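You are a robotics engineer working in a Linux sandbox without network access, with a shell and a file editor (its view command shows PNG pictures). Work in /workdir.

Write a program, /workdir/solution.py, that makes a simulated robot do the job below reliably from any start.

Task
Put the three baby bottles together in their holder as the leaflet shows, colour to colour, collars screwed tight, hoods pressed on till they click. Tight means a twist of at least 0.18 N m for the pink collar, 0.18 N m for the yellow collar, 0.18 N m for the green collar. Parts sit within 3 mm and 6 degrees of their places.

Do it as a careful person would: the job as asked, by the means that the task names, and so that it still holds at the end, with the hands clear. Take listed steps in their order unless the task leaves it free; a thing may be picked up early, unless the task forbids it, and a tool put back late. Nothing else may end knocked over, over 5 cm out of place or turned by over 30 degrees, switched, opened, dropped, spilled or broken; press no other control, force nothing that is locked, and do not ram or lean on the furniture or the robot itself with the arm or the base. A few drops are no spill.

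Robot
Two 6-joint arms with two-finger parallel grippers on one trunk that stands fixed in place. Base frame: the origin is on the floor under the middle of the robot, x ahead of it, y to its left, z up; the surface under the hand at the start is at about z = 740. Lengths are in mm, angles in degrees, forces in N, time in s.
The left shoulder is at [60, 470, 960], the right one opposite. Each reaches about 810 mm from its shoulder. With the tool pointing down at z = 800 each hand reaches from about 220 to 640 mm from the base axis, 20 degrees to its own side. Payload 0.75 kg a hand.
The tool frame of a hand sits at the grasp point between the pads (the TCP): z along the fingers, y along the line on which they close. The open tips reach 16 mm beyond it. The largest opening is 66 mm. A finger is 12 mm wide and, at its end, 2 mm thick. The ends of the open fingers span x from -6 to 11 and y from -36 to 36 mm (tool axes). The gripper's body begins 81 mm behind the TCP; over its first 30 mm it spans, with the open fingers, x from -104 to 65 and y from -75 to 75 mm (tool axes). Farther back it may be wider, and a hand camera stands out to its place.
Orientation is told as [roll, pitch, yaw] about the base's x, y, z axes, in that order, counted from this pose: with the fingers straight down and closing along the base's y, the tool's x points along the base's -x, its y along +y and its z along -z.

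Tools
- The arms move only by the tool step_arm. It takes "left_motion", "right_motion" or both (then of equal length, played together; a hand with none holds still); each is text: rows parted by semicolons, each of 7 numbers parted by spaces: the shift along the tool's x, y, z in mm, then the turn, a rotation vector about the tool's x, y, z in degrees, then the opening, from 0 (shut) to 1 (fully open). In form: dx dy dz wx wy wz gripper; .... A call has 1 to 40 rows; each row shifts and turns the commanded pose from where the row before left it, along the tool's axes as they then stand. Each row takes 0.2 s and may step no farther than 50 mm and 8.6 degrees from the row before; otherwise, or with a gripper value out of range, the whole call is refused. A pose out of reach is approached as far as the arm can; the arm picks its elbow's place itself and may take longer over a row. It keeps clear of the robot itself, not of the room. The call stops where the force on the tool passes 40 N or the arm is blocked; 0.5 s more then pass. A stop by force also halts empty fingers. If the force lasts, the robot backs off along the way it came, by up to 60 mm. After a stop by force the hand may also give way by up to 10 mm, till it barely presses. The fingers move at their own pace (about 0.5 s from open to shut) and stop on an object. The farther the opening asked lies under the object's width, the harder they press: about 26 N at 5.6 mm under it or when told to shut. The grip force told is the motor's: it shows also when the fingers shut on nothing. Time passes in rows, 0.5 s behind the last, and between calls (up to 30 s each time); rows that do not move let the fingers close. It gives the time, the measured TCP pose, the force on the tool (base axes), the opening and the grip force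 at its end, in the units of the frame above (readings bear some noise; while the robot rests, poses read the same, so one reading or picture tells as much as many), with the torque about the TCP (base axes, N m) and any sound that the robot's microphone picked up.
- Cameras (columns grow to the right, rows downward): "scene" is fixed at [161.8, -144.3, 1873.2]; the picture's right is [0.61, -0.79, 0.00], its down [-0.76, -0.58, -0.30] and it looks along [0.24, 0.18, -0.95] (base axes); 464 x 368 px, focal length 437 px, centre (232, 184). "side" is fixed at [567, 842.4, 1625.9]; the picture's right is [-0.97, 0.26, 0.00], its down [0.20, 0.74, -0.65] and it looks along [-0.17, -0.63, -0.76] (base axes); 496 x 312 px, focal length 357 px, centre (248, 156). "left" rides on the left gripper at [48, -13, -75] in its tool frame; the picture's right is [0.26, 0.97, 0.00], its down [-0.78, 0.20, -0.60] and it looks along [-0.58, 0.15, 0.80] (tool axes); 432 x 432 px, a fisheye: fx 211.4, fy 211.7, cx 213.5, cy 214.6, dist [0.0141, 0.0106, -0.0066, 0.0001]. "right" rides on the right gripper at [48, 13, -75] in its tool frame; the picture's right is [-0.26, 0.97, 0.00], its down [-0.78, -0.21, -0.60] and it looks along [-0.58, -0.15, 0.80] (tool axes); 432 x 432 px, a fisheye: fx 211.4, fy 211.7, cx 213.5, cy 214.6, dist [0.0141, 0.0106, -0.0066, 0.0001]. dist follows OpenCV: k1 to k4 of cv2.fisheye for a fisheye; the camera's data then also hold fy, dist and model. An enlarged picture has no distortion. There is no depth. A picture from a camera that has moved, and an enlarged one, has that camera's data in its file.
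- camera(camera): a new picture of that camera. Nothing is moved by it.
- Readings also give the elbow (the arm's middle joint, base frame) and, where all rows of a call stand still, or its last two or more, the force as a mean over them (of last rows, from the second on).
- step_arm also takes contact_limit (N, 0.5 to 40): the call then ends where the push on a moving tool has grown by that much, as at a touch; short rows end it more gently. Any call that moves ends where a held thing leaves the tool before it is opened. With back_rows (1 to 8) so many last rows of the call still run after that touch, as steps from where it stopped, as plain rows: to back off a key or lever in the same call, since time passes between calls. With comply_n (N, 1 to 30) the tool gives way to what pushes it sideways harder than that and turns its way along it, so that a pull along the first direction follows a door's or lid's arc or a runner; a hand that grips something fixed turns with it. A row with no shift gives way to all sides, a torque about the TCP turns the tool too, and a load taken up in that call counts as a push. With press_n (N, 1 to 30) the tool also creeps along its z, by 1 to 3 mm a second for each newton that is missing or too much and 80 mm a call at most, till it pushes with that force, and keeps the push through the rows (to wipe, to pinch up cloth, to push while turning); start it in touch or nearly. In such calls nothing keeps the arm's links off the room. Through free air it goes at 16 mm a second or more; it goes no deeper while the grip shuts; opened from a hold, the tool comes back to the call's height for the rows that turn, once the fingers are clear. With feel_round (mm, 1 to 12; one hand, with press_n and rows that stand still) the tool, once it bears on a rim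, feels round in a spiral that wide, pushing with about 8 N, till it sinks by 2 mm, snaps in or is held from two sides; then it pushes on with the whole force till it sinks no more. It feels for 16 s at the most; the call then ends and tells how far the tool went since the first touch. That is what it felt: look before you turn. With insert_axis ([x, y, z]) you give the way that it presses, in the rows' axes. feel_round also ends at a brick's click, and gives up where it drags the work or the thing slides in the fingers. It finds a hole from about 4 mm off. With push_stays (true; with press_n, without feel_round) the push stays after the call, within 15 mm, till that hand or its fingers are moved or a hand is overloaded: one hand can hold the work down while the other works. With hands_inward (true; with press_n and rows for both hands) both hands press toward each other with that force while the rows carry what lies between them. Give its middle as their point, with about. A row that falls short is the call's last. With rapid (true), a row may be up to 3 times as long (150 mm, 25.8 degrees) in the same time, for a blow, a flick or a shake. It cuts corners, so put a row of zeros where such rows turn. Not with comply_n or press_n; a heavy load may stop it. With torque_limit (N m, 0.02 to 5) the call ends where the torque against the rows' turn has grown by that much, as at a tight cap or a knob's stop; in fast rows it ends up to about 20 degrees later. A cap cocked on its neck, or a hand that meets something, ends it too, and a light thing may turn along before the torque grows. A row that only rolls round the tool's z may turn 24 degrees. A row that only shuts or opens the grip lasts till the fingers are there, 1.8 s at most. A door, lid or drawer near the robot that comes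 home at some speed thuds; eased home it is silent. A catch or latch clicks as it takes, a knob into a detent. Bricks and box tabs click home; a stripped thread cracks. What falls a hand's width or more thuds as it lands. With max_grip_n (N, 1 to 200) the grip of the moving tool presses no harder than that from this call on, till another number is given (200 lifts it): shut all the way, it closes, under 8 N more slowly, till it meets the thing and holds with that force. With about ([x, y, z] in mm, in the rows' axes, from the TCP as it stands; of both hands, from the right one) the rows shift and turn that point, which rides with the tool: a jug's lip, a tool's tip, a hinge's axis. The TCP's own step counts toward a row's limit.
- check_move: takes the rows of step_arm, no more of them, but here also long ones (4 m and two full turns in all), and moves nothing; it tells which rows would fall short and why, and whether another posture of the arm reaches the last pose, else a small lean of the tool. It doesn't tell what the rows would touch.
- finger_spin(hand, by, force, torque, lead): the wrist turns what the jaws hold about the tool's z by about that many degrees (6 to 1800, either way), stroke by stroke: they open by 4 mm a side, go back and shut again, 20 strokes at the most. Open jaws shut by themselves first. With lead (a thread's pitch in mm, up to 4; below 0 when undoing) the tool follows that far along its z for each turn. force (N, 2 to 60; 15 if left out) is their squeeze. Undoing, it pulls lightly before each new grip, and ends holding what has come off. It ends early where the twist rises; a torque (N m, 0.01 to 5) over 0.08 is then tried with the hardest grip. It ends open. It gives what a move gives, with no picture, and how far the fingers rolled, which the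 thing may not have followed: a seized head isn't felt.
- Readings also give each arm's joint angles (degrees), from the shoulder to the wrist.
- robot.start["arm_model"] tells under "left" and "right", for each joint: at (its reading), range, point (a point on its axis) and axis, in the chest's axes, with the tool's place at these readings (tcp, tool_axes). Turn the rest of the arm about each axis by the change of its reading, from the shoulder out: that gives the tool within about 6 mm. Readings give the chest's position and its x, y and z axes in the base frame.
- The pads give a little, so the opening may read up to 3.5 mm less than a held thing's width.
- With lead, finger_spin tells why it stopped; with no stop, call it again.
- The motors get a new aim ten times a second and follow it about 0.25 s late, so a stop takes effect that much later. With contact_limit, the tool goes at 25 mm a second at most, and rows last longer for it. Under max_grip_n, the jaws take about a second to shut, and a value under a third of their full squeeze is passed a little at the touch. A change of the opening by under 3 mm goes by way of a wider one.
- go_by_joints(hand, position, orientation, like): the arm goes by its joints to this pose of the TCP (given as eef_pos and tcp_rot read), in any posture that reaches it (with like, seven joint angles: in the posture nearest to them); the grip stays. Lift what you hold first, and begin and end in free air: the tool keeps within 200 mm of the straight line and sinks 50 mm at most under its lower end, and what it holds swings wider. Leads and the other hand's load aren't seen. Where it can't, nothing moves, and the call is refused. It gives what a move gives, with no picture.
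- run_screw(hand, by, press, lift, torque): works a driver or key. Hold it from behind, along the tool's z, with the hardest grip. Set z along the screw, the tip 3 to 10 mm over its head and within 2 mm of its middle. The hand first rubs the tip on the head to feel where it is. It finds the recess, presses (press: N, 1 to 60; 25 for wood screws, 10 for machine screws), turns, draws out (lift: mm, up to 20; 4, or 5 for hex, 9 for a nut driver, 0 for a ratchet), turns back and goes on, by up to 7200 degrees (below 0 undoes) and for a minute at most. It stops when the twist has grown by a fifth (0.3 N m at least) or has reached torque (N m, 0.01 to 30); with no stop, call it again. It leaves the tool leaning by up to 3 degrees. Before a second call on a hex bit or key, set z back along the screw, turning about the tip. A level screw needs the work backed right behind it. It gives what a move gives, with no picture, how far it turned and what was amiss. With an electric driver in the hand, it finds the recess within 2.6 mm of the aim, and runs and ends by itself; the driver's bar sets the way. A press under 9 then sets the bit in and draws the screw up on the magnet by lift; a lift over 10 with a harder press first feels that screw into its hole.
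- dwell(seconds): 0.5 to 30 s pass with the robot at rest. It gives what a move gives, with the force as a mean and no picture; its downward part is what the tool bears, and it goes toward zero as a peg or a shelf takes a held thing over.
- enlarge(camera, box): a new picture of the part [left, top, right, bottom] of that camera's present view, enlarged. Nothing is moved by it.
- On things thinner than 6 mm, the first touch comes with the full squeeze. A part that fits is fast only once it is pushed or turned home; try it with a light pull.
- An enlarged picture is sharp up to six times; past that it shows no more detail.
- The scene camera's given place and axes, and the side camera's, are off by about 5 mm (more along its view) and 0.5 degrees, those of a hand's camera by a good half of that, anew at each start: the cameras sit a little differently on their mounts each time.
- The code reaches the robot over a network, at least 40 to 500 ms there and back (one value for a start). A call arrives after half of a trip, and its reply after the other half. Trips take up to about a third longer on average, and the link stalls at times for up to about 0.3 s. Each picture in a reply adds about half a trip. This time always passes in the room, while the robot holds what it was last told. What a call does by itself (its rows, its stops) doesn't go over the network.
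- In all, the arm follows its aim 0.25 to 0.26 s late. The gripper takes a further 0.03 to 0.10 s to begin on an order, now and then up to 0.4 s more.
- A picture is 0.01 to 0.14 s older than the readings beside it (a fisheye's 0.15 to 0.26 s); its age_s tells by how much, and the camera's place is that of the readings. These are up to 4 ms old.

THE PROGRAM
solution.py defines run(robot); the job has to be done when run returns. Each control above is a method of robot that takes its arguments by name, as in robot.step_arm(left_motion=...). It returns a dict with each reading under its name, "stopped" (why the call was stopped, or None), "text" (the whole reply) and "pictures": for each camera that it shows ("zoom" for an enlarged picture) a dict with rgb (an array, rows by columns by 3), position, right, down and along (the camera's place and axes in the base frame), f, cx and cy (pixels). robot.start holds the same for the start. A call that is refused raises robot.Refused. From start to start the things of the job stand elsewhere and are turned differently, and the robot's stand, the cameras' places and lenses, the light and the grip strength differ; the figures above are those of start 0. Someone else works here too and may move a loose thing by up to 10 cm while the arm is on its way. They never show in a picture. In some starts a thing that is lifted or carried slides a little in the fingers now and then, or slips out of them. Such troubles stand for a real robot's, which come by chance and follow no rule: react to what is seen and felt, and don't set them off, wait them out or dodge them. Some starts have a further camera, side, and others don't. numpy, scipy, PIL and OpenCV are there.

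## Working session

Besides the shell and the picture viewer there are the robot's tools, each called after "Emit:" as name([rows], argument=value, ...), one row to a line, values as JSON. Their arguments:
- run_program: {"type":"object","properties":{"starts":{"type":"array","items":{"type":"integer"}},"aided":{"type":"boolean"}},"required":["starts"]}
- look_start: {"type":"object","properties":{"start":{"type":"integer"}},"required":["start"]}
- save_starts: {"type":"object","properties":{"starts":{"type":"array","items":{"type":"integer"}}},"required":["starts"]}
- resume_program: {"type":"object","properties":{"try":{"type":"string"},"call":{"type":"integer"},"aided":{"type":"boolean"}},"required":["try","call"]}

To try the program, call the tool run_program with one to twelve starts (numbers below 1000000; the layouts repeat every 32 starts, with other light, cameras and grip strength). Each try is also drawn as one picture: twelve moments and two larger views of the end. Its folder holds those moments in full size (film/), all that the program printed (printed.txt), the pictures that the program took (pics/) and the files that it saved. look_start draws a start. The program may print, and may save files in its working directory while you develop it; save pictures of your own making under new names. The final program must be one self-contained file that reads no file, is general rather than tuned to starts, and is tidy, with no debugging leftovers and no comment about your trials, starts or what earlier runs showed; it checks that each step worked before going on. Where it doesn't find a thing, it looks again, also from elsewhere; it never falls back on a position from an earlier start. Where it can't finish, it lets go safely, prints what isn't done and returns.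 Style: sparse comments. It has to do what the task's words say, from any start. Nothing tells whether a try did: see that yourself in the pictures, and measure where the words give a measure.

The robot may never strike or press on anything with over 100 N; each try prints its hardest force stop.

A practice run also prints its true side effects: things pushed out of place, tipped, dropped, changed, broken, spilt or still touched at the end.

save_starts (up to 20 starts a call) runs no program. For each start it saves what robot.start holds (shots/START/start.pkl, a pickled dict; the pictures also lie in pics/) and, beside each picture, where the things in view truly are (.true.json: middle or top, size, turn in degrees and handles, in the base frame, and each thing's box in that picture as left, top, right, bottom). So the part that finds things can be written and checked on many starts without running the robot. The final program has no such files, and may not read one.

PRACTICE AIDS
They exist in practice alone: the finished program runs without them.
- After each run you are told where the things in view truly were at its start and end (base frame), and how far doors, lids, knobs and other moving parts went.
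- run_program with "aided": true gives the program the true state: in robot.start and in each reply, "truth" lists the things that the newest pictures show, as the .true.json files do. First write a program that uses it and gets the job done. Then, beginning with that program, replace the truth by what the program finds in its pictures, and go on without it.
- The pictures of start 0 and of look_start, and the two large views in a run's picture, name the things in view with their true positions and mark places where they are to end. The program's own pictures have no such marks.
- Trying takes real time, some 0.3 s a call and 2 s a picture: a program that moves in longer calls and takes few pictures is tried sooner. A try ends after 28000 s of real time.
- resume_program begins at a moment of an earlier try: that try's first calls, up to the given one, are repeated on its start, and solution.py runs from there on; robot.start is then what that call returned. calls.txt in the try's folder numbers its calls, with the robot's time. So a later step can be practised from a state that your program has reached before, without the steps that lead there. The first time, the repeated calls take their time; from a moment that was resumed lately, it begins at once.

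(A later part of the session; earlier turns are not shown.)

```bash
cd /workdir; cat src/f_job.py
```

```text
# ---------------------------------------------------------------- the job

PARKED = {'left': np.array([85, -45, 135, 0, 85, 0.0]), 'right': np.array([-15, -45, 135, 0, 85, 0.0])}
OUTLOOKS = {'left': (((400, 200), 0, 0), ((380, 60), 15, 70), ((440, 380), 10, -70), ((380, 500), 0, 0)),
            'right': (((420, -150), 10, -70), ((360, -20), 15, 60), ((380, -200), 0, 0))}
THREAD_TURN, THREAD_PITCH, COLLAR_DROP = 546.0, 4.0, 6.0
TIGHT = 0.22


class Job:
    def __init__(self, robot):
        self.world = World(robot)
        self.out, self.unsure, self.target, self.tries = set(self.world.arms), [], None, Counter()
        self.fast = set()  # collars that are tight and hoods that have clicked

    def count(self, *what):
        self.tries[what] += 1
        return self.tries[what]

    # getting about

    def park(self, arm):
        if arm in self.out:
            arm.move(route(arm, *arm.pose_at(PARKED[arm.side]), self.world.ground()))
            self.out.remove(arm)

    def travel(self, arm, p, R):
        for other in self.world.arms:
            if other is not arm:
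                self.park(other)
        self.out.add(arm)
        arm.move(route(arm, p, R, self.world.ground()), rest=1)

    def withdraw(self, arm, height):
        """Straight up as far as the arm's reach allows, then leaning."""
        p, R = arm.pose()
        steps = np.arange(height, 0, -3)
        straight = steps[arm.margin(p + UP * steps[:, None], R) > min(0.5, arm.margin(p, R) - 1)].max(initial=0)
        path = arm.line(p + UP * straight, R, 12)
        if straight < height:
            path += arm.line(*raised(arm, p, R, p[2] + height), 12, (p + UP * straight, R))
        arm.move(path, rest=1)

    def look_at(self, point, tried):
        """Look at a point from a side that isn't among the tried headings."""
        R = tool(TILTS[:6, None], HEADINGS)
        p = point + UP * 95 - heading(HEADINGS) * 60
        seen = sum((20 * ramp(angle(heading(HEADINGS), heading(way)), 80, 0) for way in tried), 0)
        ground = self.world.ground()
        crowd = ground.cost(p[:, None] + hand_points(OPEN) @ np.swapaxes(R, -1, -2))
        cost = np.array([strain(arm, p, R) + seen + crowd for arm in self.world.arms])
        side, tilt, way = np.unravel_index(cost.argmin(), cost.shape)
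        tried.append(HEADINGS[way])
        arm = self.world.arms[side]
        self.travel(arm, p[way], R[tilt, way])
        return arm, self.world.look(arm)

    # finding the parts

    def overlook(self):
        for arm in self.world.arms:
            self.park(arm)
        return self.world.look_from_above()

    def look_round(self, arm, shift=0.0):
        for (x, y), tilt, yaw in OUTLOOKS[arm.side]:
            p = np.array([x, y + shift, 950.0])
            self.travel(arm, p, tool(tilt, bearing(p - arm.shoulder)) @ rot_z(-yaw))
            yield self.world.look(arm)

    def survey(self, needed):
        """Find the needed parts: from above, then with the hand cameras, which this also calibrates."""
        world = self.world
        for attempt in range(3):
            above = self.overlook()
            for arm in world.arms[::-1]:
                if arm.doubt() > 0.6 or any(part.state == 'lost' for part in needed):
                    for view in self.look_round(arm, (0, 40, -40)[attempt]):
                        if view.placed and attempt:
                            world.follow_holder(view, arm)
                            world.search(view, arm, fallen=True, least=0.4 - 0.1 * attempt)
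            world.observe(above, world.scene)
            world.clutter.add(above, world.standing(), world.plate())
            if all(arm.doubt() < 0.6 for arm in world.arms) and all(part.state != 'lost' for part in needed):
                return
        world.refuted.clear()

    def examine(self, part):
        """See from two sides how a fallen or propped part rests."""
        world, first, tried = self.world, part.at(part.p), []
        views = [self.look_at(first.middle, tried)[1] for _ in range(2)]
        others = [other for other in world.standing() if other is not part]
        guesses = [first] + [solid for view in views for lying in (False, True)
                             for _, solid in candidates(view, part.kind, part.colour, others, lying)[:4]]
        plain = [fit(views, guess, others, [5, 5, 1], [2, 2, 12] if guess.lean > 20 else 0) for guess in guesses]
        plain, askew = (max(fits, key=lambda item: item[1] * all(apart(item[0], other) for other in others))
                        for fits in (plain, [propped(views, guess, others) for guess in guesses]))
        solid, support = askew if askew[1] > plain[1] + 0.05 else plain
        note('examined', part, '%.2f' % support, solid.middle, round(solid.lean), round(bearing(solid.axis)), truth_near(solid.middle, 60))  #DBG
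        part.put(solid if support > 0.42 else first, [1.5, 1.5, 1])
        part.examined, part.missed = True, 0
        if support <= 0.42:
            world.lose(part)

    def tell_bottles_apart(self):
        """Give each loose bottle the colour of its band; gives the pairs of bottle and stack."""
        bottles = [part for part in self.world.having('loose') if part.kind == 'bottle']
        free = [i for i, stack in enumerate(self.world.stacks) if len(stack) == 1]
        tried = {bottle: [] for bottle in bottles}
        for _ in range(3 * len(bottles)):
            bottle = min(bottles, key=lambda part: np.diff(np.sort(part.votes))[-1] + 0.2 * len(tried[part]))
            if np.diff(np.sort(bottle.votes))[-1] > 0.5 or bottle.state != 'loose':
                break
            self.look_at(bottle.p + bottle.axis * 80, tried[bottle])
        order = max(itertools.permutations(free, len(bottles)),
                    key=lambda order: sum(bottle.votes[i] for bottle, i in zip(bottles, order)))
        return [(bottle, self.world.stacks[i]) for bottle, i in zip(bottles, order)]

    # taking and putting

    def confirm(self, arm, part):
        """Look at a part that is about to be gripped; gives how well the picture bears it out."""
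        world = self.world
        view = world.look(arm)
        solid, support = fit([view], part, world.standing(), 5, 6 * (part.lean > 2), FAR_REACHES)
        note('confirm %.2f %.2f' % (view.support.get(part, 0), support), solid.p - part.p, round(solid.lean))  #DBG
        if support > max(0.45, view.support.get(part, 0) + (0.1 if part.lean < 2 else -0.05)):
            part.put(solid, [1, 1, 1], 'fitted' if part.state == 'fitted' else 'loose')
        elif view.support.get(part, 0) < 0.4:
            if part.state != 'fitted':
                world.lose(part)
            raise Trouble("the %s isn't where it was" % part)
        return max(support, view.support.get(part, 0))

    def take(self, arm, part, tilt):
        world, kind = self.world, part.kind
        turns, cost = grasps(arm, part, world.ground(column(world, part)), 15)
        way, planned, above = cost[tilt].argmin(), part.at(part.p), approach_height(part)
        note('TAKE', part, part.p, round(part.lean), arm.side, 'tilt', TILTS[tilt], 'way', HEADINGS[way], 'cost %.1f' % cost[tilt, way])  #DBG

        def grasp():
            R = align(planned.axis, part.axis) @ turns[tilt, way]
            return grip_point(part) + part.axis * toe(kind, TILTS[tilt]) - R @ pad(kind), R

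        p, R = grasp()
        arm.grip = 1.0
        self.travel(arm, *raised(arm, p, R, p[2] + above))
        if self.confirm(arm, part) < 0.5 and part.lean < 2 and self.count('faint', part) == 1:
            part.examined = False
            raise Changed('the %s needs a closer look' % part)
        if norm(part.middle - planned.middle) > 15 or angle(part.axis, planned.axis) > 20:
            raise Changed('the %s has moved' % part)
        arm.grip = opening(kind) / OPEN
        part.shunned += (R,)
        self.descend(arm, *grasp(), above)
        for _ in range(3):
            self.confirm(arm, part)
            arm.settle(*grasp(), pad(kind), 1.0)
            arm.set_grip(0)
            p, R = arm.pose()
            note('grip', arm.width, R.T @ (grasp()[0] - p), truth_near(part.p, 25))  #DBG
            if -5 < arm.width - 2 * GRIPS[kind].radius < 2:
                break
            arm.set_grip(opening(kind))
        else:
            raise Trouble('the grip on the %s is wrong' % part)
        arm.held, part.state, part.shunned = part, 'held', ()
        arm.set_hold(part.at(part.p + R[:, 1] * (R[:, 1] @ (p - grip_point(part)))))
        self.withdraw(arm, 15 + (self.rise_off(part) if part.p[2] > TABLE + 5 else 0))

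    def rise_off(self, part):
        stacked = any(norm(stack[0].p[:2] - part.p[:2]) < 20 for stack in self.world.stacks)
        return SEATS[part.kind].clear if stacked else 0

    def descend(self, arm, p, R, height):
        """Come down onto a pose from over it, in stages so short that a touch stays light."""
        over = raised(arm, p, R, p[2] + height)
        path = arm.line(*over, 8) if norm(over[0] - arm.pose()[0]) > 1.5 else []
        for z in np.linspace(height, 0, int(height / 20) + 2)[1:]:
            stage = raised(arm, p, R, p[2] + z) if z else (p, R)
            path += arm.line(*stage, 9, over)
            for _ in range(2):
                arm.move(path)
                off, path = arm.pose()[0] - stage[0], arm.line(*stage, 9)
                if max(norm(off[:2]), off[2]) < 7:
                    break
            else:
                raise Trouble('the %s hand is blocked' % arm.side)
            path, over = [], stage

    def put(self, arm, stack, spot):
        """Lower the held part onto its stack, or onto a spot on the table, and let go."""
        world, part = self.world, arm.held
        seat = Seat(0, 4, 8, 3) if spot else SEATS[part.kind]
        goal = (lambda: spot) if spot else (lambda: seated(part, stack))
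        turns, cost = grasps(arm, goal(), world.ground([] if spot else stack), seat.clear + 6)
        tilt = tilt_in_hand(arm)
        turned = turns[tilt, cost[tilt].argmin()]
        note('PUT', part, goal().p, 'tilt', TILTS[tilt], 'way', HEADINGS[cost[tilt].argmin()], 'cost %.1f' % cost[tilt].min())  #DBG

        def pose(lift):
            R = align(turned @ arm.hold[1][:, 2], goal().axis) @ turned
            met = stack[-1] if lift > 9 and not spot else goal()
            return np.r_[met.p[:2], goal().p[2] + lift] - R @ arm.hold[0], R

        def height():
            return arm.load().middle[2] - goal().middle[2]

        def check_hold(limit):
            if angle(arm.load().axis, goal().axis) > limit or arm.margin(*pose(0)) < -2:
                raise Trouble('the %s has turned in the fingers' % part)

        self.travel(arm, *pose(seat.clear + 6))
        view = world.look(arm)
        if not spot and max(view.support.get(below, 0) for below in stack) < 0.4:
            raise Trouble("the %s isn't where it was" % stack[-1])
        if spot and any(not apart(spot, other) for other in world.standing()):
            raise Trouble('the place for the %s is taken' % part)
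        check_hold(20)
        if norm((pose(0)[0] - arm.pose()[0])[:2]) > 3 or angle(arm.load().axis, goal().axis) > 4:
            arm.move(arm.line(*pose(seat.clear + 6), 6))
        inward = -0.4 * heading(bearing(goal().p - arm.shoulder))
        arm.heard, miss, low = '', inward, 0
        clicks = part.kind == 'hood' and not spot
        for attempt in range(8):
            over = min(seat.entry + 3.5, 8 if low else np.inf)
            p, R = pose(over)
            arm.move(arm.line(p + miss, R, 8))
            if not spot:
                mouth = arm.hold[0] + arm.hold[1][:, 2] * 42 * (part.kind == 'vent')
                world.look(arm)
                if not low:
                    check_hold(8)
                p, R = pose(over)
                arm.settle(p + miss, R, mouth, 1.5)
            for lift in (seat.entry - 6, 0) if over > 13 else (0,):
                p, R = pose(lift)
                arm.follow(arm.line(p + miss * (lift > 0 or over < 13), R, 3, arm.pose_at(arm.centre)), push=0)
                if height() > lift + 4:
                    break
            else:
                arm.press(seat.push)
                if clicks and not arm.clicked():
                    arm.press(seat.push + 7)
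            note('down', arm.load().p - goal().p, arm.force, arm.heard)  #DBG
            # a part that is nearly home may already hold on to the bottle, so it isn't lifted far again
            low += height() < (4 if clicks else 7)
            if (arm.clicked() if clicks else height() < 2.8) or low > (0 if spot else 2):
                break
            miss = inward + 1.0 * heading(137.5 * attempt) * (attempt > 0)
            arm.ease_off()
            world.loosen(stack[1:] if stack else [], 1.0)
        if not low and not (clicks and arm.clicked()):
            raise Trouble('the %s would not go down' % part)
        arm.ease_off()
        placed = arm.load()
        self.let_go(arm, opening(part.kind))
        if spot:
            part.put(spot.at(np.r_[placed.p[:2], spot.p[2]]), [1.5, 1.5, 0.7])
            part.examined, part.stopovers = spot.lean < 20, part.stopovers + 1
        else:
            part.put(goal(), [1.2, 1.2, 0.7], 'fitted')
            self.jolted(stack)
            stack.append(part)
            part.to_turn = THREAD_TURN
            if clicks and arm.clicked():
                self.fast.add(part)
        self.withdraw(arm, approach_height(part))

    def jolted(self, stack):
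        """Admit that a touch has moved the bottle in its ring, and the holder a little."""
        self.world.loosen(stack[1:], 1.0, 0.25)
        self.world.loosen([each[0] for each in self.world.stacks], 0.5, 0.1)

    def let_go(self, arm, width=OPEN):
        arm.held = None
        arm.set_grip(width)

    def inspect(self, stack, arm=None):
        """See that the top part of a stack sits straight in its place; else press it home or count it as loose."""
        world, part, tried, views = self.world, stack[-1], [], []
        others = [other for other in world.standing() if other is not part]
        for least in (0.45, 0.45, 0.3):
            views.append(world.look(arm) if arm and not views else self.look_at(part.middle + UP * 10, tried)[1])
            goal = seated(part, stack[:-1])
            goal.p -= UP * COLLAR_DROP * ramp(part.to_turn, THREAD_TURN, 0)
            _, straight = fit(views, goal, others, [1, 1, 0.5], 0.5, (4, 3, 2, 2))
            solid, support = fit(views, goal, others, [2, 2, 2], 1 if part.kind == 'hood' else 3, (12, 8, 5, 3, 2, 2))
            off = solid.middle - goal.middle
            note('inspect', part, '%.2f' % support, off, '%.1f' % solid.lean, '%.2f' % straight, truth_near(part.p, 25))  #DBG
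            within = solid.lean < 4.5 and norm(off[:2]) < 3 and abs(off[2]) < 2.5
            if max(support, straight) > least and (within or straight > support - 0.02):
                return
        if norm(off[:2]) > 3 and self.count('doubt', part) == 1:
< truncated lines 297-306 >
...confirmed." % part)
        else:
            stack.pop().put(solid, [2, 2, 2], 'loose' if support > 0.3 else 'lost')
            self.unsure.append(stack)
            raise Trouble("the %s doesn't sit right" % part)

    def press_home(self, stack):
        """Grip a collar or hood as it sits, bring it over the middle of its ring and press it down."""
        part = stack[-1]
        arm, _ = self.grip_top(stack, 5, 12)
        arm.heard = ''
        arm.move(arm.shifted((stack[0].p - part.middle) * [1, 1, 0], 2))
        arm.press(SEATS[part.kind].push + 10)
        if part.kind == 'collar':
            self.fast.discard(part)
        elif arm.clicked():
            self.fast.add(part)
        arm.ease_off()
        self.let_go(arm)
        part.put(part.at(np.r_[stack[0].p[:2], part.p[2]], np.eye(3)), [1.5, 1.5, 2], 'fitted')
        self.jolted(stack)
        self.withdraw(arm, 50)

    # screwing

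    def plan_stroke(self, stack, tips, span):
        """Arm, tilt and run of headings for turning the collar clockwise by up to span degrees."""
        ground, ways = self.world.ground(stack), np.arange(0, -720, -6)
        R = tool(TILTS[:7, None], ways)
        p = tips - R @ [TIP_X, 0, TIP_Z]
        crowd = np.tile(ground.cost(p[:, :60, None] + hand_points(OPEN) @ np.swapaxes(R[:, :60], -1, -2)), 2)
        options = []
        for arm in self.world.arms:
            q = arm.joints_for(p, R)
            margin = np.minimum(arm.margin(p, R), arm.margin(p + UP * 12, R))
            fine = (margin > 2) & (crowd < 14) & (np.abs(q[..., 3]) < 60)
            cost = strain(arm, p, R) + crowd
            for tilt, first in zip(*np.nonzero(fine[:, :60])):
                steps = np.argmin(np.r_[fine[tilt, first:first + int(span / 6) + 2], False]) - 1
                if steps > 1:
                    worth = min(steps * 6, span) / (6 + cost[tilt, first:first + steps + 1].mean())
                    options.append((worth, arm, TILTS[tilt], ways[first], min(steps * 6, span)))
        if not options:
            raise Trouble('no hand can turn the %s' % stack[-1])
        return max(options, key=lambda option: option[0])[1:]

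    def grip_top(self, stack, over_foot, span):
        """Grip a collar or hood with the fingertips that far over its foot; gives the arm and the degrees it can turn."""
        collar = stack[-1]
        arm, tilt, way, span = self.plan_stroke(stack, collar.p + UP * over_foot, span)
        tip = np.array([TIP_X if tilt else 1.5, 0, TIP_Z])
        R = tool(tilt, way)
        note('STROKE', collar, collar.p, arm.side, 'tilt', tilt, 'way', way, 'span', span)  #DBG

        def pose():
            return collar.p + UP * (over_foot + 5 * np.sin(np.radians(tilt))) - R @ tip, R

        if norm(arm.pose()[0] - pose()[0]) < 25 and arm.grip == 1 and self.is_clear(arm, pose()[0], R, stack):
            arm.move(self.round_about(arm, *pose(), tip), rest=1)
        else:
            arm.grip = 1.0
            self.travel(arm, *raised(arm, *pose(), TABLE + 185))
            self.confirm(arm, collar)
            self.descend(arm, *pose(), TABLE + 185 - pose()[0][2])
        self.confirm(arm, collar)
        arm.settle(*pose(), tip, 0.8)
        arm.set_grip(0)
        note('collar grip', arm.width, arm.pose()[0] - pose()[0], truth_near(collar.p, 25))  #DBG
        if not 41 < arm.width < 56:
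            raise Trouble('the grip on the %s is wrong' % collar)
        return arm, span

    def round_about(self, arm, p, R, tip):
        """Joint positions that turn the open hand round the collar to a pose."""
        p0, R0 = arm.pose()
        tilts = angle(R0[:, 2], -UP), angle(R[:, 2], -UP)
        ways = np.array([bearing(R0[:, 1]), bearing(R[:, 1])]) - 90
        rolls = arm.q[5], arm.joints_for(p, R)[5]
        ways[1] += 360 * np.round((ways[0] - (rolls[1] - rolls[0]) - ways[1]) / 360)
        s = eased(int(max(abs(ways[1] - ways[0]), 1.5 * abs(tilts[1] - tilts[0])) / 6) + 3)
        turns = tool(tilts[0] + s[:, 0] * (tilts[1] - tilts[0]), ways[0] + s[:, 0] * (ways[1] - ways[0]))
        return list(arm.joints_for((1 - s) * (p0 + R0 @ tip) + s * (p + R @ tip) - turns @ tip, turns))

    def is_clear(self, arm, p, R, stack):
        path = np.array(self.round_about(arm, p, R, np.array([TIP_X, 0, TIP_Z])))
        X = np.array([at + hand_points(OPEN) @ turned.T for at, turned in map(arm.pose_at, path)])
        return np.minimum(path - JOINT_LO, JOINT_HI - path).min() > 0.5 and self.world.ground(stack).cost(X).max() < 16

    @staticmethod
    def circling(arm):
        """Gives the joint positions for the present grip turned clockwise about the collar's axis."""
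        p, R = arm.pose()
        centre = p + R @ [TIP_X if angle(R[:, 2], -UP) > 3 else 1.5, 0, TIP_Z]

        def circle(degrees, drop=0):
            turned = rot_z(-degrees)
            return arm.joints_for(centre + turned @ (p - centre) - np.multiply.outer(drop, UP), turned @ R)

        return circle

    @staticmethod
    def twist(arm, path, torque):
        """Turn the gripped collar, pressing on; gives the degrees turned and the reason of a stop."""
        before = bearing(arm.pose()[1][:, 1])
        p, R = arm.pose(); centre = p + R @ [TIP_X, 0, TIP_Z]  #DBG
        stopped = arm.follow(path, push=arm.push, rest=3, torque_limit=torque)
        turned = (before - bearing(arm.pose()[1][:, 1]) + 20) % 360 - 20
        note('twist', len(path), 'turned %.0f' % turned, 'F', arm.force, 'T', np.round(arm.torque * 100), arm.pose()[0] + arm.pose()[1] @ R.T @ (centre - p) - centre, stopped and stopped[:60])  #DBG
        return turned, stopped

    def unhand(self, arm, stack, turned):
        collar = stack[-1]
        arm.ease_off()
        arm.set_grip(OPEN)
        lowest = TABLE + SEATS['collar'].height - COLLAR_DROP
        collar.p = np.r_[collar.p[:2], max(collar.p[2] - turned * THREAD_PITCH / 360, lowest)]
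        self.jolted(stack)

    @staticmethod
    def bear_down(arm, at, load):
        """Push on the gripped collar until the force reads about that load; False where that was stopped."""
        push = 10.0
        for _ in range(4):
            if arm.press(push, 3, at):
                return False
            note('pressed', arm.push, arm.force, arm.width)  #DBG
            if arm.force[2] > load - 2 or push > 34:
                break
            push += min(0.8 * (load - arm.force[2]), 10)
        return True

    def screw(self, stack):
        """Run the collar down and tighten it, pressing so that the bottle can't spin in its ring."""
        collar, load = stack[-1], 28.0
        while collar.to_turn > 35:
            arm, span = self.grip_top(stack, 5, min(collar.to_turn - 10, 290))
            circle, a = self.circling(arm), np.linspace(0, span, int(span / 8) + 2)[1:]
            arm.press(11)
            turned, stopped = self.twist(arm, circle(a, a * THREAD_PITCH / 360), 0.15)
            self.unhand(arm, stack, turned)
            collar.to_turn -= max(turned, 120 if stopped else 25)
        for _ in range(14):
            arm, span = self.grip_top(stack, 18.5, 70)
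            circle, total, stopped = self.circling(arm), 0.0, None
            for _ in range(2):
                if not self.bear_down(arm, circle(total), load):
                    stopped = 'force'
                    break
                turned, stopped = self.twist(arm, circle(total + np.arange(2.5, max(span - total, 25) + 1, 2.5)), TIGHT)
                total += turned
                if 'torque' not in str(stopped):
                    break
            self.unhand(arm, stack, total)
            if 'torque' in str(stopped):
                self.fast.add(collar)
                collar.to_turn = 0
                self.withdraw(arm, 42)
                return self.inspect(stack, arm)
            load = np.clip(load + (-1.5 if stopped else 2), 22, 35)
        raise Trouble('the %s would not get tight' % collar)

    # the order of work

    def pairs(self, kind):
        """The loose parts of a kind with the stacks that they go on."""
        if kind == 'bottle':
            return self.tell_bottles_apart()
        parts = [part for part in self.world.having('loose') if part.kind == kind]
        stacks = [stack for stack in self.world.stacks if len(stack) == ORDER.index(kind) + 1]
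        return [(part, stack) for part in parts for stack in stacks if part.colour in (None, stack[0].colour)]

    def choose(self, kind, planner):
        """The next part, its stack and its move."""
        pairs = self.pairs(kind)
        if not pairs:
            raise Trouble('found no %s' % kind)
        cost = {(part, stack[0]): min(planner.direct(part, stack).cost, planner.taking(part).min() + 20)
                for part, stack in pairs}
        count = min(len({key[k] for key in cost}) for k in (0, 1))
        matchings = [some for some in itertools.combinations(cost, count)
                     if all(len(set(keys)) == count for keys in zip(*some))]
        chosen = min(matchings, key=lambda some: sum(map(cost.get, some)))
        part, stack = min((pair for pair in pairs if (pair[0], pair[1][0]) in chosen),
                          key=lambda pair: planner.taking(pair[0]).min())
        return part, stack, planner.next_move(part, stack)

    def clear_away(self, parts, planner):
        """Bring one of the parts to a free place, if that can be done."""
        for part in parts:
            move = planner.aside(part)
            if move.cost < IMPOSSIBLE:
                self.target = None
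                self.take(move.arm, part, move.tilt)
                self.deliver(move.arm, move.spot)
                return True
        return False

    def deliver(self, arm, spot):
        self.put(arm, self.target, spot)
        if not spot:
            self.inspect(self.target, arm)

    def step(self):
        """Do the next thing that the leaflet asks for; gives False when all is done."""
        world = self.world
        for part in world.having('loose'):
            if not part.examined:
                self.examine(part)
                return True
        if self.unsure:
            stack = self.unsure.pop()
            covering = [part for part in world.having('loose') if norm((part.p - stack[0].p)[:2]) < 20]
            if not covering and len(stack) > 1:
                self.inspect(stack)
            elif covering and self.tries['seat', covering[0]] > 1 and self.clear_away(covering, Planner(world)):
                self.unsure.append(stack)
            return True
        for stack in world.stacks:
            if len(stack) == 5 and stack[-1] not in self.fast:
                self.screw(stack)
                return True
            if len(stack) == 6 and stack[-1] not in self.fast and self.count('click', stack[-1]) < 3:
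                self.press_home(stack)
                return True
        done = min(len(stack) for stack in world.stacks) - 1
        if done == len(ORDER):
            return False
        kind = ORDER[done]
        needed = [part for part in world.having('lost') if part.kind in ('ring', kind)]
        if needed:
            self.survey(needed)
            if any(not part.examined for part in world.having('loose')):
                return True
        planner = Planner(world)
        if kind == 'bottle' and self.clear_away(planner.shut_in_later(), planner):
            return True
        part, self.target, move = self.choose(kind, planner)
        if self.clear_away(planner.in_the_way(part), planner):
            return True
        if move.cost > IMPOSSIBLE:
            part.examined = False
            raise Trouble('no hand can bring the %s to its place' % part)
        self.take(move.arm, part, move.tilt)
        self.deliver(move.arm, move.spot)
        return True

    def free_hands(self):
        for arm in self.out:
            arm.ease_off()
            if not arm.held:
                self.let_go(arm, max(arm.width + 14, 50))
            self.withdraw(arm, 60)

    def set_aside(self, arm):
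        key = self.world.arms.index(arm), tilt_in_hand(arm)
        spots = sorted(Planner(self.world).spots(arm.held), key=lambda option: option[1][key])
        if not spots or spots[0][1][key] > IMPOSSIBLE:
            raise Trouble('there is no place for the %s' % arm.held)
        self.put(arm, None, spots[0][0])

    def recover(self, trouble):
        """After a step has failed: get clear, see how things stand, and deal with what a hand still holds."""
        world = self.world
        self.free_hands()
        holding = [arm for arm in world.arms if arm.held]
        if holding or isinstance(trouble, Dropped):
            self.overlook()
        if isinstance(trouble, Dropped):
            self.unsure = list(world.stacks)
        for arm in holding:
            part, key = arm.held, (world.arms.index(arm), tilt_in_hand(arm))
            if self.target and self.count('put', part) % 2 and Planner(world).putting(part, self.target)[key] < 20:
                self.deliver(arm, None)
            else:
                self.unsure += [self.target] if self.target else []
                self.set_aside(arm)

    def work(self):
        trouble, patience = None, 20
        for count in range(120):
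            try:
                if not count:
                    self.survey(self.world.parts)
                if trouble:
                    self.recover(trouble)
                trouble = None
                if not self.step():
                    return
            except Changed as change:
                print('Planning anew: %s.' % change)
                note('CHANGED', change)  #DBG
            except (Trouble, self.world.robot.Refused) as error:
                print('Trying again: %s.' % error)
                note('TROUBLE', error)  #DBG
                trouble, patience = error, patience - 1
                if not patience:
                    return

    def missing(self):
        for stack in self.world.stacks:
            if len(stack) > 4 and stack[-1] not in self.fast:
                yield ('tightening the %s' if len(stack) == 5 else 'pressing the %s on till it clicks') % stack[-1]
            yield from ('fitting the %s %s' % (stack[0].colour, kind) for kind in ORDER[len(stack) - 1:])

    def run(self):
        refusals = Trouble, self.world.robot.Refused
        try:
            self.work()
        except Exception as error:
            print('Stopping: %r' % error)
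            import traceback; note('CRASH', traceback.format_exc())  #DBG
        missing = list(self.missing())
        if missing:
            with suppress(*refusals):
                self.free_hands()
        for arm in self.world.arms:
            if arm.held:
                with suppress(*refusals):
                    self.set_aside(arm)
            with suppress(*refusals):
                self.park(arm)
        print('Not done: %s.' % ', '.join(missing) if missing else 'All three bottles are assembled.')
```

```bash
cd /workdir; ls runs/032_start114 | head -20; cat runs/032_start114/printed.txt; grep -n -E "TAKE|PUT|TROUBLE|CHANGED|inspect|down|grip|confirm" runs/032_start114/trace.txt | cut -c1-230 | sed -n 1,200p | tail -120
```

```text
calls.txt
film
film.png
log.pkl
pics
printed.txt
solution.py
trace.txt
v0013_scene.jpg
v0015_right.jpg
v0017_right.jpg
v0019_right.jpg
v0022_left.jpg
v0024_left.jpg
v0026_left.jpg
v0028_left.jpg
v0030_left.jpg
v0033_left.jpg
v0037_left.jpg
v0039_left.jpg
Planning anew: the bottle has moved.
Trying again: the teat doesn't sit right.
Trying again: the teat has turned in the fingers.
Trying again: the teat has turned in the fingers.
Trying again: no hand can bring the teat to its place.
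Trying again: no hand can bring the teat to its place.
Trying again: no hand can bring the teat to its place.
Trying again: the teat isn't where it was.
Trying again: no hand can bring the teat to its place.
Trying again: no hand can bring the teat to its place.
Trying again: no hand can bring the teat to its place.
Trying again: no hand can bring the teat to its place.
Trying again: the teat isn't where it was.
Trying again: the teat isn't where it was.
Trying again: no hand can bring the teat to its place.
Trying again: the teat isn't where it was.
Trying again: the teat isn't where it was.
Trying again: no hand can bring the teat to its place.
Trying again: no hand can bring the teat to its place.
Trying again: the teat isn't where it was.
Trying again: no hand can bring the teat to its place.
Not done: fitting the pink collar, fitting the pink hood, fitting the yellow collar, fitting the yellow hood, fitting the green teat, fitting the green collar, fitting the green hood.
51:[52] grip 37.8 [ 1.1 -0.7 -0.7] bot(441 409 740 y83 t0)
52:[53] PUT bottle [583.4 224.3 752. ] tilt 12 way 336 cost 0.5
58:[60] down [ 0.4 -0.3 -0.2] [-3.2  1.8  8.4] 
60:[64] inspect bottle 0.81 [ 0.7 -0.6  0.4] 0.9 0.81 bot(582 224 752 y71 t0)
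61:[64] TAKE bottle [662.  478.8 739.8] 0 left tilt 30 way 288 cost 3.1
66:[66] confirm 0.79 0.79 [ 0.  -0.1 -0.1] 0
67:[66] CHANGED the bottle has moved
68:[66] TAKE bottle [679.7 397.3 739.6] 0 left tilt 30 way 348 cost 1.6
70:[68] confirm 0.82 0.82 [ 0.1  0.  -0.2] 0
72:[71] confirm 0.81 0.81 [ 0.1  0.  -0.1] 0
74:[72] grip 37.6 [ 0.6  0.4 -1.7] bot(677 398 740 y162 t0)
75:[73] PUT bottle [602.7  49.9 752. ] tilt 30 way 324 cost 3.3
81:[80] down [-0.8  0.3 -0.6] [-1.4  0.5  8. ] 
83:[84] inspect bottle 0.76 [-0.4  0.7 -0. ] 0.5 0.76 bot(601 51 752 y138 t0)
84:[84] TAKE vent [313.3 357.1 741.2] 0 left tilt 12 way 324 cost 0.3
86:[86] confirm 0.80 0.68 [ 0.2 -0.1 -0.4] 0
88:[89] confirm 0.81 0.57 [ 0.5 -0.3 -0.6] 0
90:[90] grip 37.1 [-0.9  0.   0.1] tub(311 358 740 y-179 t0)
91:[91] PUT vent [583.9 223.8 800. ] tilt 12 way 336 cost 0.7
97:[98] down [ 1.4  0.1 -0.1] [ 2.6 -1.5  7.5] 
99:[102] inspect vent 0.73 [ 0.5 -0.2  0.4] 2.1 0.53 bot(582 224 752 y71 t0) tub(583 224 800 y-168 t0)
100:[102] TAKE vent [350.1 239.  741.1] 0 left tilt 36 way 192 cost 3.3
102:[104] confirm 0.78 0.81 [ 0.2 -0.   0.2] 0
104:[107] confirm 0.72 0.53 [-0.6 -0.2 -0.3] 0
106:[108] grip 37.3 [0.4 0.1 0.1] tub(348 239 740 y-6 t0)
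107:[109] PUT vent [602.2  50.5 800. ] tilt 36 way 324 cost 3.1
113:[117] down [ 0.2 -0.4 -0.2] [-0.2  0.3  8.2] 
115:[121] inspect vent 0.72 [-0.1 -0.7 -0.5] 2.0 0.75 bot(601 51 752 y139 t0) tub(600 51 800 y126 t0)
116:[121] TAKE vent [485.  294.6 740.8] 0 left tilt 18 way 336 cost 0.6
118:[123] confirm 0.78 0.79 [-0.3  0.2  0.5] 0
120:[126] confirm 0.81 0.59 [ 0.5 -0.1 -0.4] 0
122:[127] grip 37.4 [ 0.1 -0.2 -1.6] tub(484 295 740 y-2 t0)
123:[128] PUT vent [594.1 137.2 800. ] tilt 18 way 324 cost 1.8
129:[135] down [ 0.9 -0.9 -0.1] [-5.2  3.6  9. ] 
131:[139] inspect vent 0.78 [-0.5 -0.1 -0. ] 3.0 0.76 hol(591 138 740 y-83 t0) bot(592 137 752 y59 t0) tub(592 137 800 y-14 t0)
132:[139] TAKE teat [ 537.  -211.7  740.1] 0 right tilt 6 way 36 cost 0.1
134:[142] confirm 0.77 0.25 [ 1.1  0.9 -4.1] 0
136:[146] confirm 0.82 0.84 [-0.2 -0.1  0.1] 0
138:[147] grip 25.8 [-2.3  0.2 -2.7] tea(536 -212 740 y72 t1)
139:[148] PUT teat [ 290. -120.  740.] tilt 6 way 60 cost 0.1
142:[153] down [-2.5 -1.3 -0.1] [0.6 1.  5.4] 
143:[156] TAKE teat [ 287.1 -121.   740. ] 0 left tilt 24 way 288 cost 1.2
145:[160] confirm 0.80 0.41 [ 0.9 -0.7 -2. ] 0
147:[164] confirm 0.84 0.86 [-0.4  0.8  0.9] 0
149:[167] grip 25.3 [ 1.4  0.9 -0. ] tea(285 -121 741 y96 t0)
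150:[168] PUT teat [594.1 137.  864. ] tilt 24 way 324 cost 1.4
156:[174] down [ 1.  -0.6 -0.1] [-0.4  0.8  8.6] 
158:[178] inspect teat 0.88 [ 7.  -3.1  3. ] 9.9 0.41 hol(591 138 740 y-83 t0) bot(592 137 752 y60 t0) tub(592 137 800 y-12 t0) tea(600 134 862 y132 t11)
160:[180] inspect teat 0.88 [ 7.1 -3.1  2.7] 9.9 0.52 hol(591 138 740 y-83 t0) bot(592 137 752 y60 t0) tub(592 137 800 y-12 t0) tea(600 134 862 y132 t11)
162:[182] inspect teat 0.87 [ 7.9 -3.5  1.3] 10.0 0.28 hol(591 138 740 y-83 t0) bot(592 137 752 y60 t0) tub(592 137 800 y-12 t0) tea(600 134 862 y132 t11)
165:[196] inspect teat 0.89 [ 6.1 -2.3  4.4] 9.8 0.70 hol(591 138 740 y-83 t0) bot(592 137 752 y60 t0) tub(592 137 800 y-12 t0) tea(600 134 862 y132 t11)
167:[198] inspect teat 0.88 [ 8.  -3.5  1.2] 10.1 0.21 hol(591 138 740 y-83 t0) bot(592 137 752 y60 t0) tub(592 137 800 y-12 t0) tea(600 134 862 y132 t11)
169:[200] inspect teat 0.86 [ 7.9 -3.5  1.2] 10.1 0.22 hol(591 138 740 y-83 t0) bot(592 137 752 y60 t0) tub(592 137 800 y-12 t0) tea(600 134 862 y132 t11)
170:[200] TROUBLE the teat doesn't sit right
171:[202] TAKE teat [436.9  73.3 740.7] 0 left tilt 12 way 312 cost 0.3
173:[204] confirm 0.71 0.70 [ 0.  -0.   0.1] 0
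175:[208] confirm 0.83 0.82 [-0.4  0.3  0.3] 0
177:[209] grip 25.4 [-1.9  0.7 -0.3] tea(435 73 740 y103 t1)
178:[210] PUT teat [583.3 224.3 864. ] tilt 12 way 336 cost 0.5
184:[216] down [-0.4  0.2 -0.8] [ 3.6 -2.   9.2] 
186:[220] inspect teat 0.78 [0.4 0.1 0. ] 1.0 0.77 bot(582 224 752 y70 t0) tub(583 224 800 y-169 t0) tea(583 224 864 y126 t0)
187:[220] TAKE teat [ 526.5 -137.   740.1] 0 right tilt 6 way 36 cost 0.4
189:[223] confirm 0.76 0.76 [0.1 0.  0. ] 0
191:[227] confirm 0.77 0.38 [ 0.9  0.8 -1.8] 0
193:[228] grip 25.3 [-0.6  0.5 -0.7] tea(526 -137 740 y126 t0)
194:[229] PUT teat [ 290. -120.  740.] tilt 6 way 60 cost 0.1
197:[234] down [-0.3 -2.2  0.3] [2.1 3.5 5.9] 
198:[237] TAKE teat [ 289.6 -122.1  740. ] 0 left tilt 24 way 288 cost 1.3
200:[241] confirm 0.75 0.76 [ 0.1 -0.1 -0.2] 0
202:[245] confirm 0.85 0.85 [-0.3  0.6  0.6] 0
204:[248] grip 25.3 [-0.3 -0.4 -0.8] tea(290 -122 740 y151 t1)
205:[249] PUT teat [592.8 137.2 864. ] tilt 24 way 324 cost 6.4
208:[251] TROUBLE the teat has turned in the fingers
210:[263] PUT teat [290.   5. 740.] tilt 0 way 276 cost 0.0
213:[269] down [-0.3 -1.3  0.7] [ 0.1 -0.1  8.8] 
214:[272] TAKE teat [289.6   3.7 740. ] 0 left tilt 18 way 264 cost 0.7
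216:[274] confirm 0.78 0.00 [ 0.3 -3.1 -5.4] 0
218:[278] confirm 0.80 0.82 [-0.   0.7  0.8] 0
220:[279] grip 25.6 [ 0.5 -0.   0.5] tea(289 4 740 y141 t2)
221:[280] PUT teat [592.8 137.2 864. ] tilt 18 way 336 cost 6.5
224:[282] TROUBLE the teat has turned in the fingers
226:[294] PUT teat [290. -20. 740.] tilt 6 way 288 cost 0.1
229:[301] down [-0.6 -0.9 -0.9] [-1.8  5.8  6.1] 
231:[306] inspect vent 0.48 [ 0.  -0.2  1.2] 1.2 0.46 hol(591 138 740 y-83 t0) bot(592 137 752 y60 t0) tub(592 137 800 y-12 t0) tea(606 132 859 y130 t15)
338:[562] TAKE teat [289.2 -22.5 741.4] 0 left tilt 18 way 288 cost 0.6
340:[564] confirm 0.71 0.00 [ 1.2 -2.1 -4.4] 0
342:[568] confirm 0.84 0.82 [-0.1  0.1 -0.1] 0
344:[569] grip 25.3 [-1.5 -0.7 -0.4] tea(289 -23 740 y160 t0)
345:[570] PUT teat [592.9 137.1 864. ] tilt 18 way 324 cost 1.5
352:[577] down [-0.8  1.2 -0.3] [-4.5  2.9  4.9] 
354:[581] inspect teat 0.70 [ 0.4  0.5 -0.4] 0.7 0.73 hol(591 138 740 y-83 t0) bot(592 137 752 y60 t0) tub(592 137 800 y-12 t0) tea(592 138 864 y-164 t0)
355:[581] TROUBLE no hand can bring the teat to its place
359:[591] TROUBLE no hand can bring the teat to its place
367:[600] TROUBLE no hand can bring the teat to its place
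371:[611] TAKE teat [728.5 456.8 758.5] 110 left tilt 135 way 348 cost 11.0
374:[614] confirm 0.00 0.00 [0. 0. 0.] 110
375:[614] TROUBLE the teat isn't where it was
395:[668] TROUBLE no hand can bring the teat to its place
401:[679] TROUBLE no hand can bring the teat to its place
406:[687] TROUBLE no hand can bring the teat to its place
411:[698] TROUBLE no hand can bring the teat to its place
416:[704] TAKE teat [755.4 493.6 750.3] 11 left tilt 30 way 12 cost 3.9
419:[706] confirm 0.00 0.00 [0. 0. 0.] 11
420:[706] TROUBLE the teat isn't where it was
449:[786] TAKE teat [689.1 353.5 759.6] 111 left tilt 105 way 348 cost 10.1
452:[789] confirm 0.00 0.00 [0. 0. 0.] 111
453:[789] TROUBLE the teat isn't where it was
484:[866] TROUBLE no hand can bring the teat to its place
512:[925] TAKE teat [791.4 546.5 743.6] 17 left tilt 36 way 12 cost 8.7
515:[927] confirm 0.00 0.00 [0. 0. 0.] 17
516:[927] TROUBLE the teat isn't where it was
549:[1008] TAKE teat [767.2 407.3 739.4] 0 left tilt 41 way 336 cost 39.9
552:[1011] confirm 0.00 0.01 [-0.4 -4.8  2. ] 0
553:[1011] TROUBLE the teat isn't where it was
572:[1056] TROUBLE no hand can bring the teat to its place
579:[1064] TROUBLE no hand can bring the teat to its place
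585:[1073] TAKE teat [362.3 776.1 758.1] 110 left tilt 62 way 0 cost 4.6
588:[1075] confirm 0.01 0.08 [6.4 9.6 1.6] 121
589:[1075] TROUBLE the teat isn't where it was
601:[1103] TROUBLE no hand can bring the teat to its place
```

```bash
cd /workdir; sed -n 290,310p src/f_job.py; cat src/e_plan.py
```

```text
            solid, support = fit(views, goal, others, [2, 2, 2], 1 if part.kind == 'hood' else 3, (12, 8, 5, 3, 2, 2))
            off = solid.middle - goal.middle
            note('inspect', part, '%.2f' % support, off, '%.1f' % solid.lean, '%.2f' % straight, truth_near(part.p, 25))  #DBG
            within = solid.lean < 4.5 and norm(off[:2]) < 3 and abs(off[2]) < 2.5
            if max(support, straight) > least and (within or straight > support - 0.02):
                return
        if norm(off[:2]) > 3 and self.count('doubt', part) == 1:
            self.overlook()
            return self.inspect(stack)
        failures = self.count('seat', part)
        sunk = part.kind in ('collar', 'hood') and support > 0.45 and off[2] < 7 and solid.lean < 15
        if sunk and failures < 3:
            part.put(solid, [1, 1, 1], 'fitted')
            self.press_home(stack)
            self.unsure.append(stack)
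        elif part in self.fast or part.to_turn < THREAD_TURN:
            print("The %s holds fast, but its seat can't be confirmed." % part)
        else:
            stack.pop().put(solid, [2, 2, 2], 'loose' if support > 0.3 else 'lost')
            self.unsure.append(stack)
            raise Trouble("the %s doesn't sit right" % part)


# ---------------------------------------------------------------- planning

TILTS = np.array([0, 6, 12, 18, 24, 30, 36, 41, 46, 51, 56, 62, 75, 90, 105, 120, 135, 150, 180,
                  -25, -37, -45, -53, -62, -75, -90, -105, -120, -135, -150])
HEADINGS = np.arange(0, 360, 12)
IMPOSSIBLE = 60.0
Move = namedtuple('Move', 'cost arm tilt spot')


def tool(tilt, way):
    """The tool's turn with the fingers leaning by tilt toward the heading way, the camera behind them."""
    return rot_z(way) @ rot_y(-np.asarray(tilt, float)) @ DOWN


def pad(kind):
    """The point of the tool that goes to a part's grip."""
    return np.array([TIP_X, 0, TIP_Z - GRIPS[kind].depth])


def tilt_in_hand(arm):
    """Which of the tilts brings the held part nearest to upright."""
    return np.argmax(tool(TILTS, 0)[:, 2] @ arm.hold[1][:, 2])


def toe(kind, tilt):
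    """How much higher a leaning hand grips, so that its fingertips' corners stay off a teat's flange."""
    return 4 * abs(np.sin(np.radians(tilt))) * (kind == 'teat')


def opening(kind):
    return min(OPEN, 2 * GRIPS[kind].radius + 18)


def grip_point(solid):
    return solid.p + solid.axis * GRIPS[solid.kind].height


def strain(arm, p, R):
    """How awkward poses are for the arm."""
    q = arm.joints_for(p, R)
    margin = np.minimum(q - JOINT_LO, JOINT_HI - q).min(-1)
    return (100 * (margin < 1) + 3 * ramp(margin, 14, 1) ** 2 + (q[..., 3] / 50) ** 2 + 0.6 * (q[..., 5] / 120) ** 2
            + 1.5 * ramp(q[..., 2], 65, 30) + (angle(R[..., 2], -UP) / 24) ** 2)


def grasps(arm, solid, ground, lift):
    """Tool turns for holding solid, by tilt and heading, and their costs; the hand must be free to rise by lift."""
    frame = solid.R
    if solid.lean > 20:
        frame = rot_z(bearing(solid.axis)) @ rot_y(solid.lean)
    R = frame @ tool(TILTS[:, None], HEADINGS)
    p = grip_point(solid) - R @ pad(solid.kind)
    cost = np.maximum(strain(arm, p, R), strain(arm, p + UP * lift, R)) + 1.5 * (TILTS[:, None] < 0)
    cost += 100 * ((np.abs(R[..., 2, 1]) > 0.45) | (angle(R[..., 2], -UP) > 65)) + 30 * R[..., 2, 1] ** 2
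    for failed in solid.shunned:
        cost += 15 * ramp(np.sum(R * failed, (-1, -2)), 2.8, 3)
    fit_for = cost < IMPOSSIBLE
    cost[fit_for] += ground.cost(p[fit_for, None] + hand_points(opening(solid.kind)) @ np.swapaxes(R[fit_for], -1, -2))
    return R, cost


def approach_height(solid):
    """How far over its grasp the hand stands clear of a part."""
    return max(solid.skin(3)[:, 2].max() + 18, TABLE + 60) - grip_point(solid)[2] + GRIPS[solid.kind].depth


def seated(part, stack):
    """The part as it is to sit on the stack."""
    return Solid(part.kind, part.colour, np.r_[centre_of(stack), TABLE + SEATS[part.kind].height])


def centre_of(stack):
    return np.mean([part.p[:2] for part in stack[{1: 0, 2: 1, 3: 1, 4: 1, 5: 4}[len(stack)]:]], 0)


def column(world, part):
    """The part and all that is under it."""
    return [other for other in world.standing() if norm(other.p[:2] - part.p[:2]) < 15]


class Planner:
    """Chooses arms and tilts; a part keeps its tilt in the hand, so taking and putting it share one."""

    def __init__(self, world):
        self.world, self.known = world, {}

    def by_tilt(self, solid, lift, ground):
        return np.array([grasps(arm, solid, ground, lift)[1].min(1) for arm in self.world.arms])

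    def taking(self, part):
        if part not in self.known:
            self.known[part] = self.by_tilt(part, 15, self.world.ground(column(self.world, part)))
        return self.known[part]

    def putting(self, part, stack):
        key = part.kind, stack[0]
            cost = self.by_tilt(seated(part, stack), SEATS[part.kind].clear + 6, self.world.ground(stack))
            self.known[key] = cost + 100 * (TILTS < 0)

    def best(self, cost, spot=None):
        side, tilt = np.unravel_index(cost.argmin(), cost.shape)
        return Move(cost[side, tilt], self.world.arms[side], tilt, spot)

    def direct(self, part, stack):
        return self.best(self.taking(part) + self.putting(part, stack))

    def spots(self, part):
        """Poses at free places on the table, with the costs of holding the part there; a fallen part may lie again."""
        ground, fallen = self.world.ground([part], self.world.finished()), part.lean > 20
        room = (part.shape.span if fallen else part.shape.radius) + 22
        free = widened(np.maximum(ground.tight, ground.clutter), room) < TABLE + 1
        places = AREA[::10, ::10][free[::10, ::10] & (AREA[::10, ::10, 0] > 270)]
        far = np.max([norm(places - arm.shoulder) for arm in self.world.arms], 0)
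        poses = resting_poses(part.kind, False) + resting_poses(part.kind, True)[:18 * fallen:2]
        for place, (R, z) in itertools.product(places[np.argsort(far)[:20]], poses):
            solid = resting(part, place + UP * (TABLE + z), R)
            yield solid, self.by_tilt(solid, 15, ground) + 8 * (part.kind == 'vent' and solid.lean < 20)

    def aside(self, part):
        """The move that brings a part to a free place."""
        moves = [self.best(self.taking(part) + cost, solid) for solid, cost in self.spots(part)]
        return min(moves, key=lambda move: move.cost, default=Move(np.inf, None, None, None))

    def shut_in_later(self):
        """The loose parts that will be hard to get at once the bottles stand in the holder, and those in their way."""
        loose = self.world.having('loose')
        for part in loose:
            earlier = [other for other in loose if ORDER.index(other.kind) < ORDER.index(part.kind)]
            if part.kind != 'bottle' and min(norm(part.p - stack[0].p) for stack in self.world.stacks) < 260:
                later = self.by_tilt(part, 15, self.world.ground(earlier + [part], self.world.finished())).min()
                if later > 20:
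                    yield from self.in_the_way(part)
                if later > self.taking(part).min() + 10:
                    yield part

    def in_the_way(self, part):
        """The loose parts without which this one would be much easier to get at."""
        for other in self.world.having('loose'):
            if self.taking(part).min() > 20 and other is not part and norm(other.p - part.p) < 200:
                if self.by_tilt(part, 15, self.world.ground([part, other])).min() < self.taking(part).min() - 15:
                    yield other

    def next_move(self, part, stack):
        """The move onto the stack, or first to a place on the table from where that goes better in one or two more."""
        move, putting = self.direct(part, stack), self.putting(part, stack)
        detour = (6 if part.lean > 20 else 2.5) + 15 * max(part.stopovers - 1, 0)
        least = min(move.cost, 100)
        spots = list(self.spots(part)) if least > self.taking(part).min() + putting.min() + detour else []
        if spots:
            costs = np.array([cost for _, cost in spots])
            onward = (costs + putting).min((1, 2)) + detour
            onward = np.minimum(onward, ((costs[:, None] + costs).min((2, 3)) + onward).min(1) + detour)
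            for (solid, cost), rest in zip(spots, onward):
                first = self.best(self.taking(part) + cost, solid)
                if first.cost + rest < least:
                    move, least = first, first.cost + rest
        return move


def raised(arm, p, R, z):
    """The pose lifted to the height z, and leaning outward as far as the arm's reach then needs."""
    p = np.r_[p[:2], max(z, p[2])]
    across = heading(bearing(p - arm.shoulder) - 90)
    leans = turn(across * np.array([0, 4, 8, 12, 17, 22, 28, 35, 45, -10, -20])[:, None]) @ R
    margins = arm.margin(p, leans)
    return p, leans[np.argmax(np.minimum(margins, 4))]


def route(arm, p, R, ground):
    """Joint positions that lead up, over all that stands in between, and down to a pose."""
    start = arm.pose()
    points = hand_points(arm.width)
    if arm.held:
        points = np.vstack([points, (arm.load().skin(25) - start[0]) @ start[1]])
    for z in np.arange(min(start[0][2], p[2]), 1100, 15):
        first, last = raised(arm, *start, z), raised(arm, p, R, z)
        across = arm.swing(arm.joints_for(*first), arm.joints_for(*last))
        X = np.array([at + points @ turned.T for at, turned in map(arm.pose_at, across)])
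        if ground.depth(ground.wide, X).max() < -12 and X[..., 2].min() > TABLE + 75:
            break
    up = arm.line(*first) if norm(first[0] - start[0]) > 1 else []
    down = arm.line(p, R, start=last) if norm(last[0] - p) > 1 else []
    return up + across + down
```

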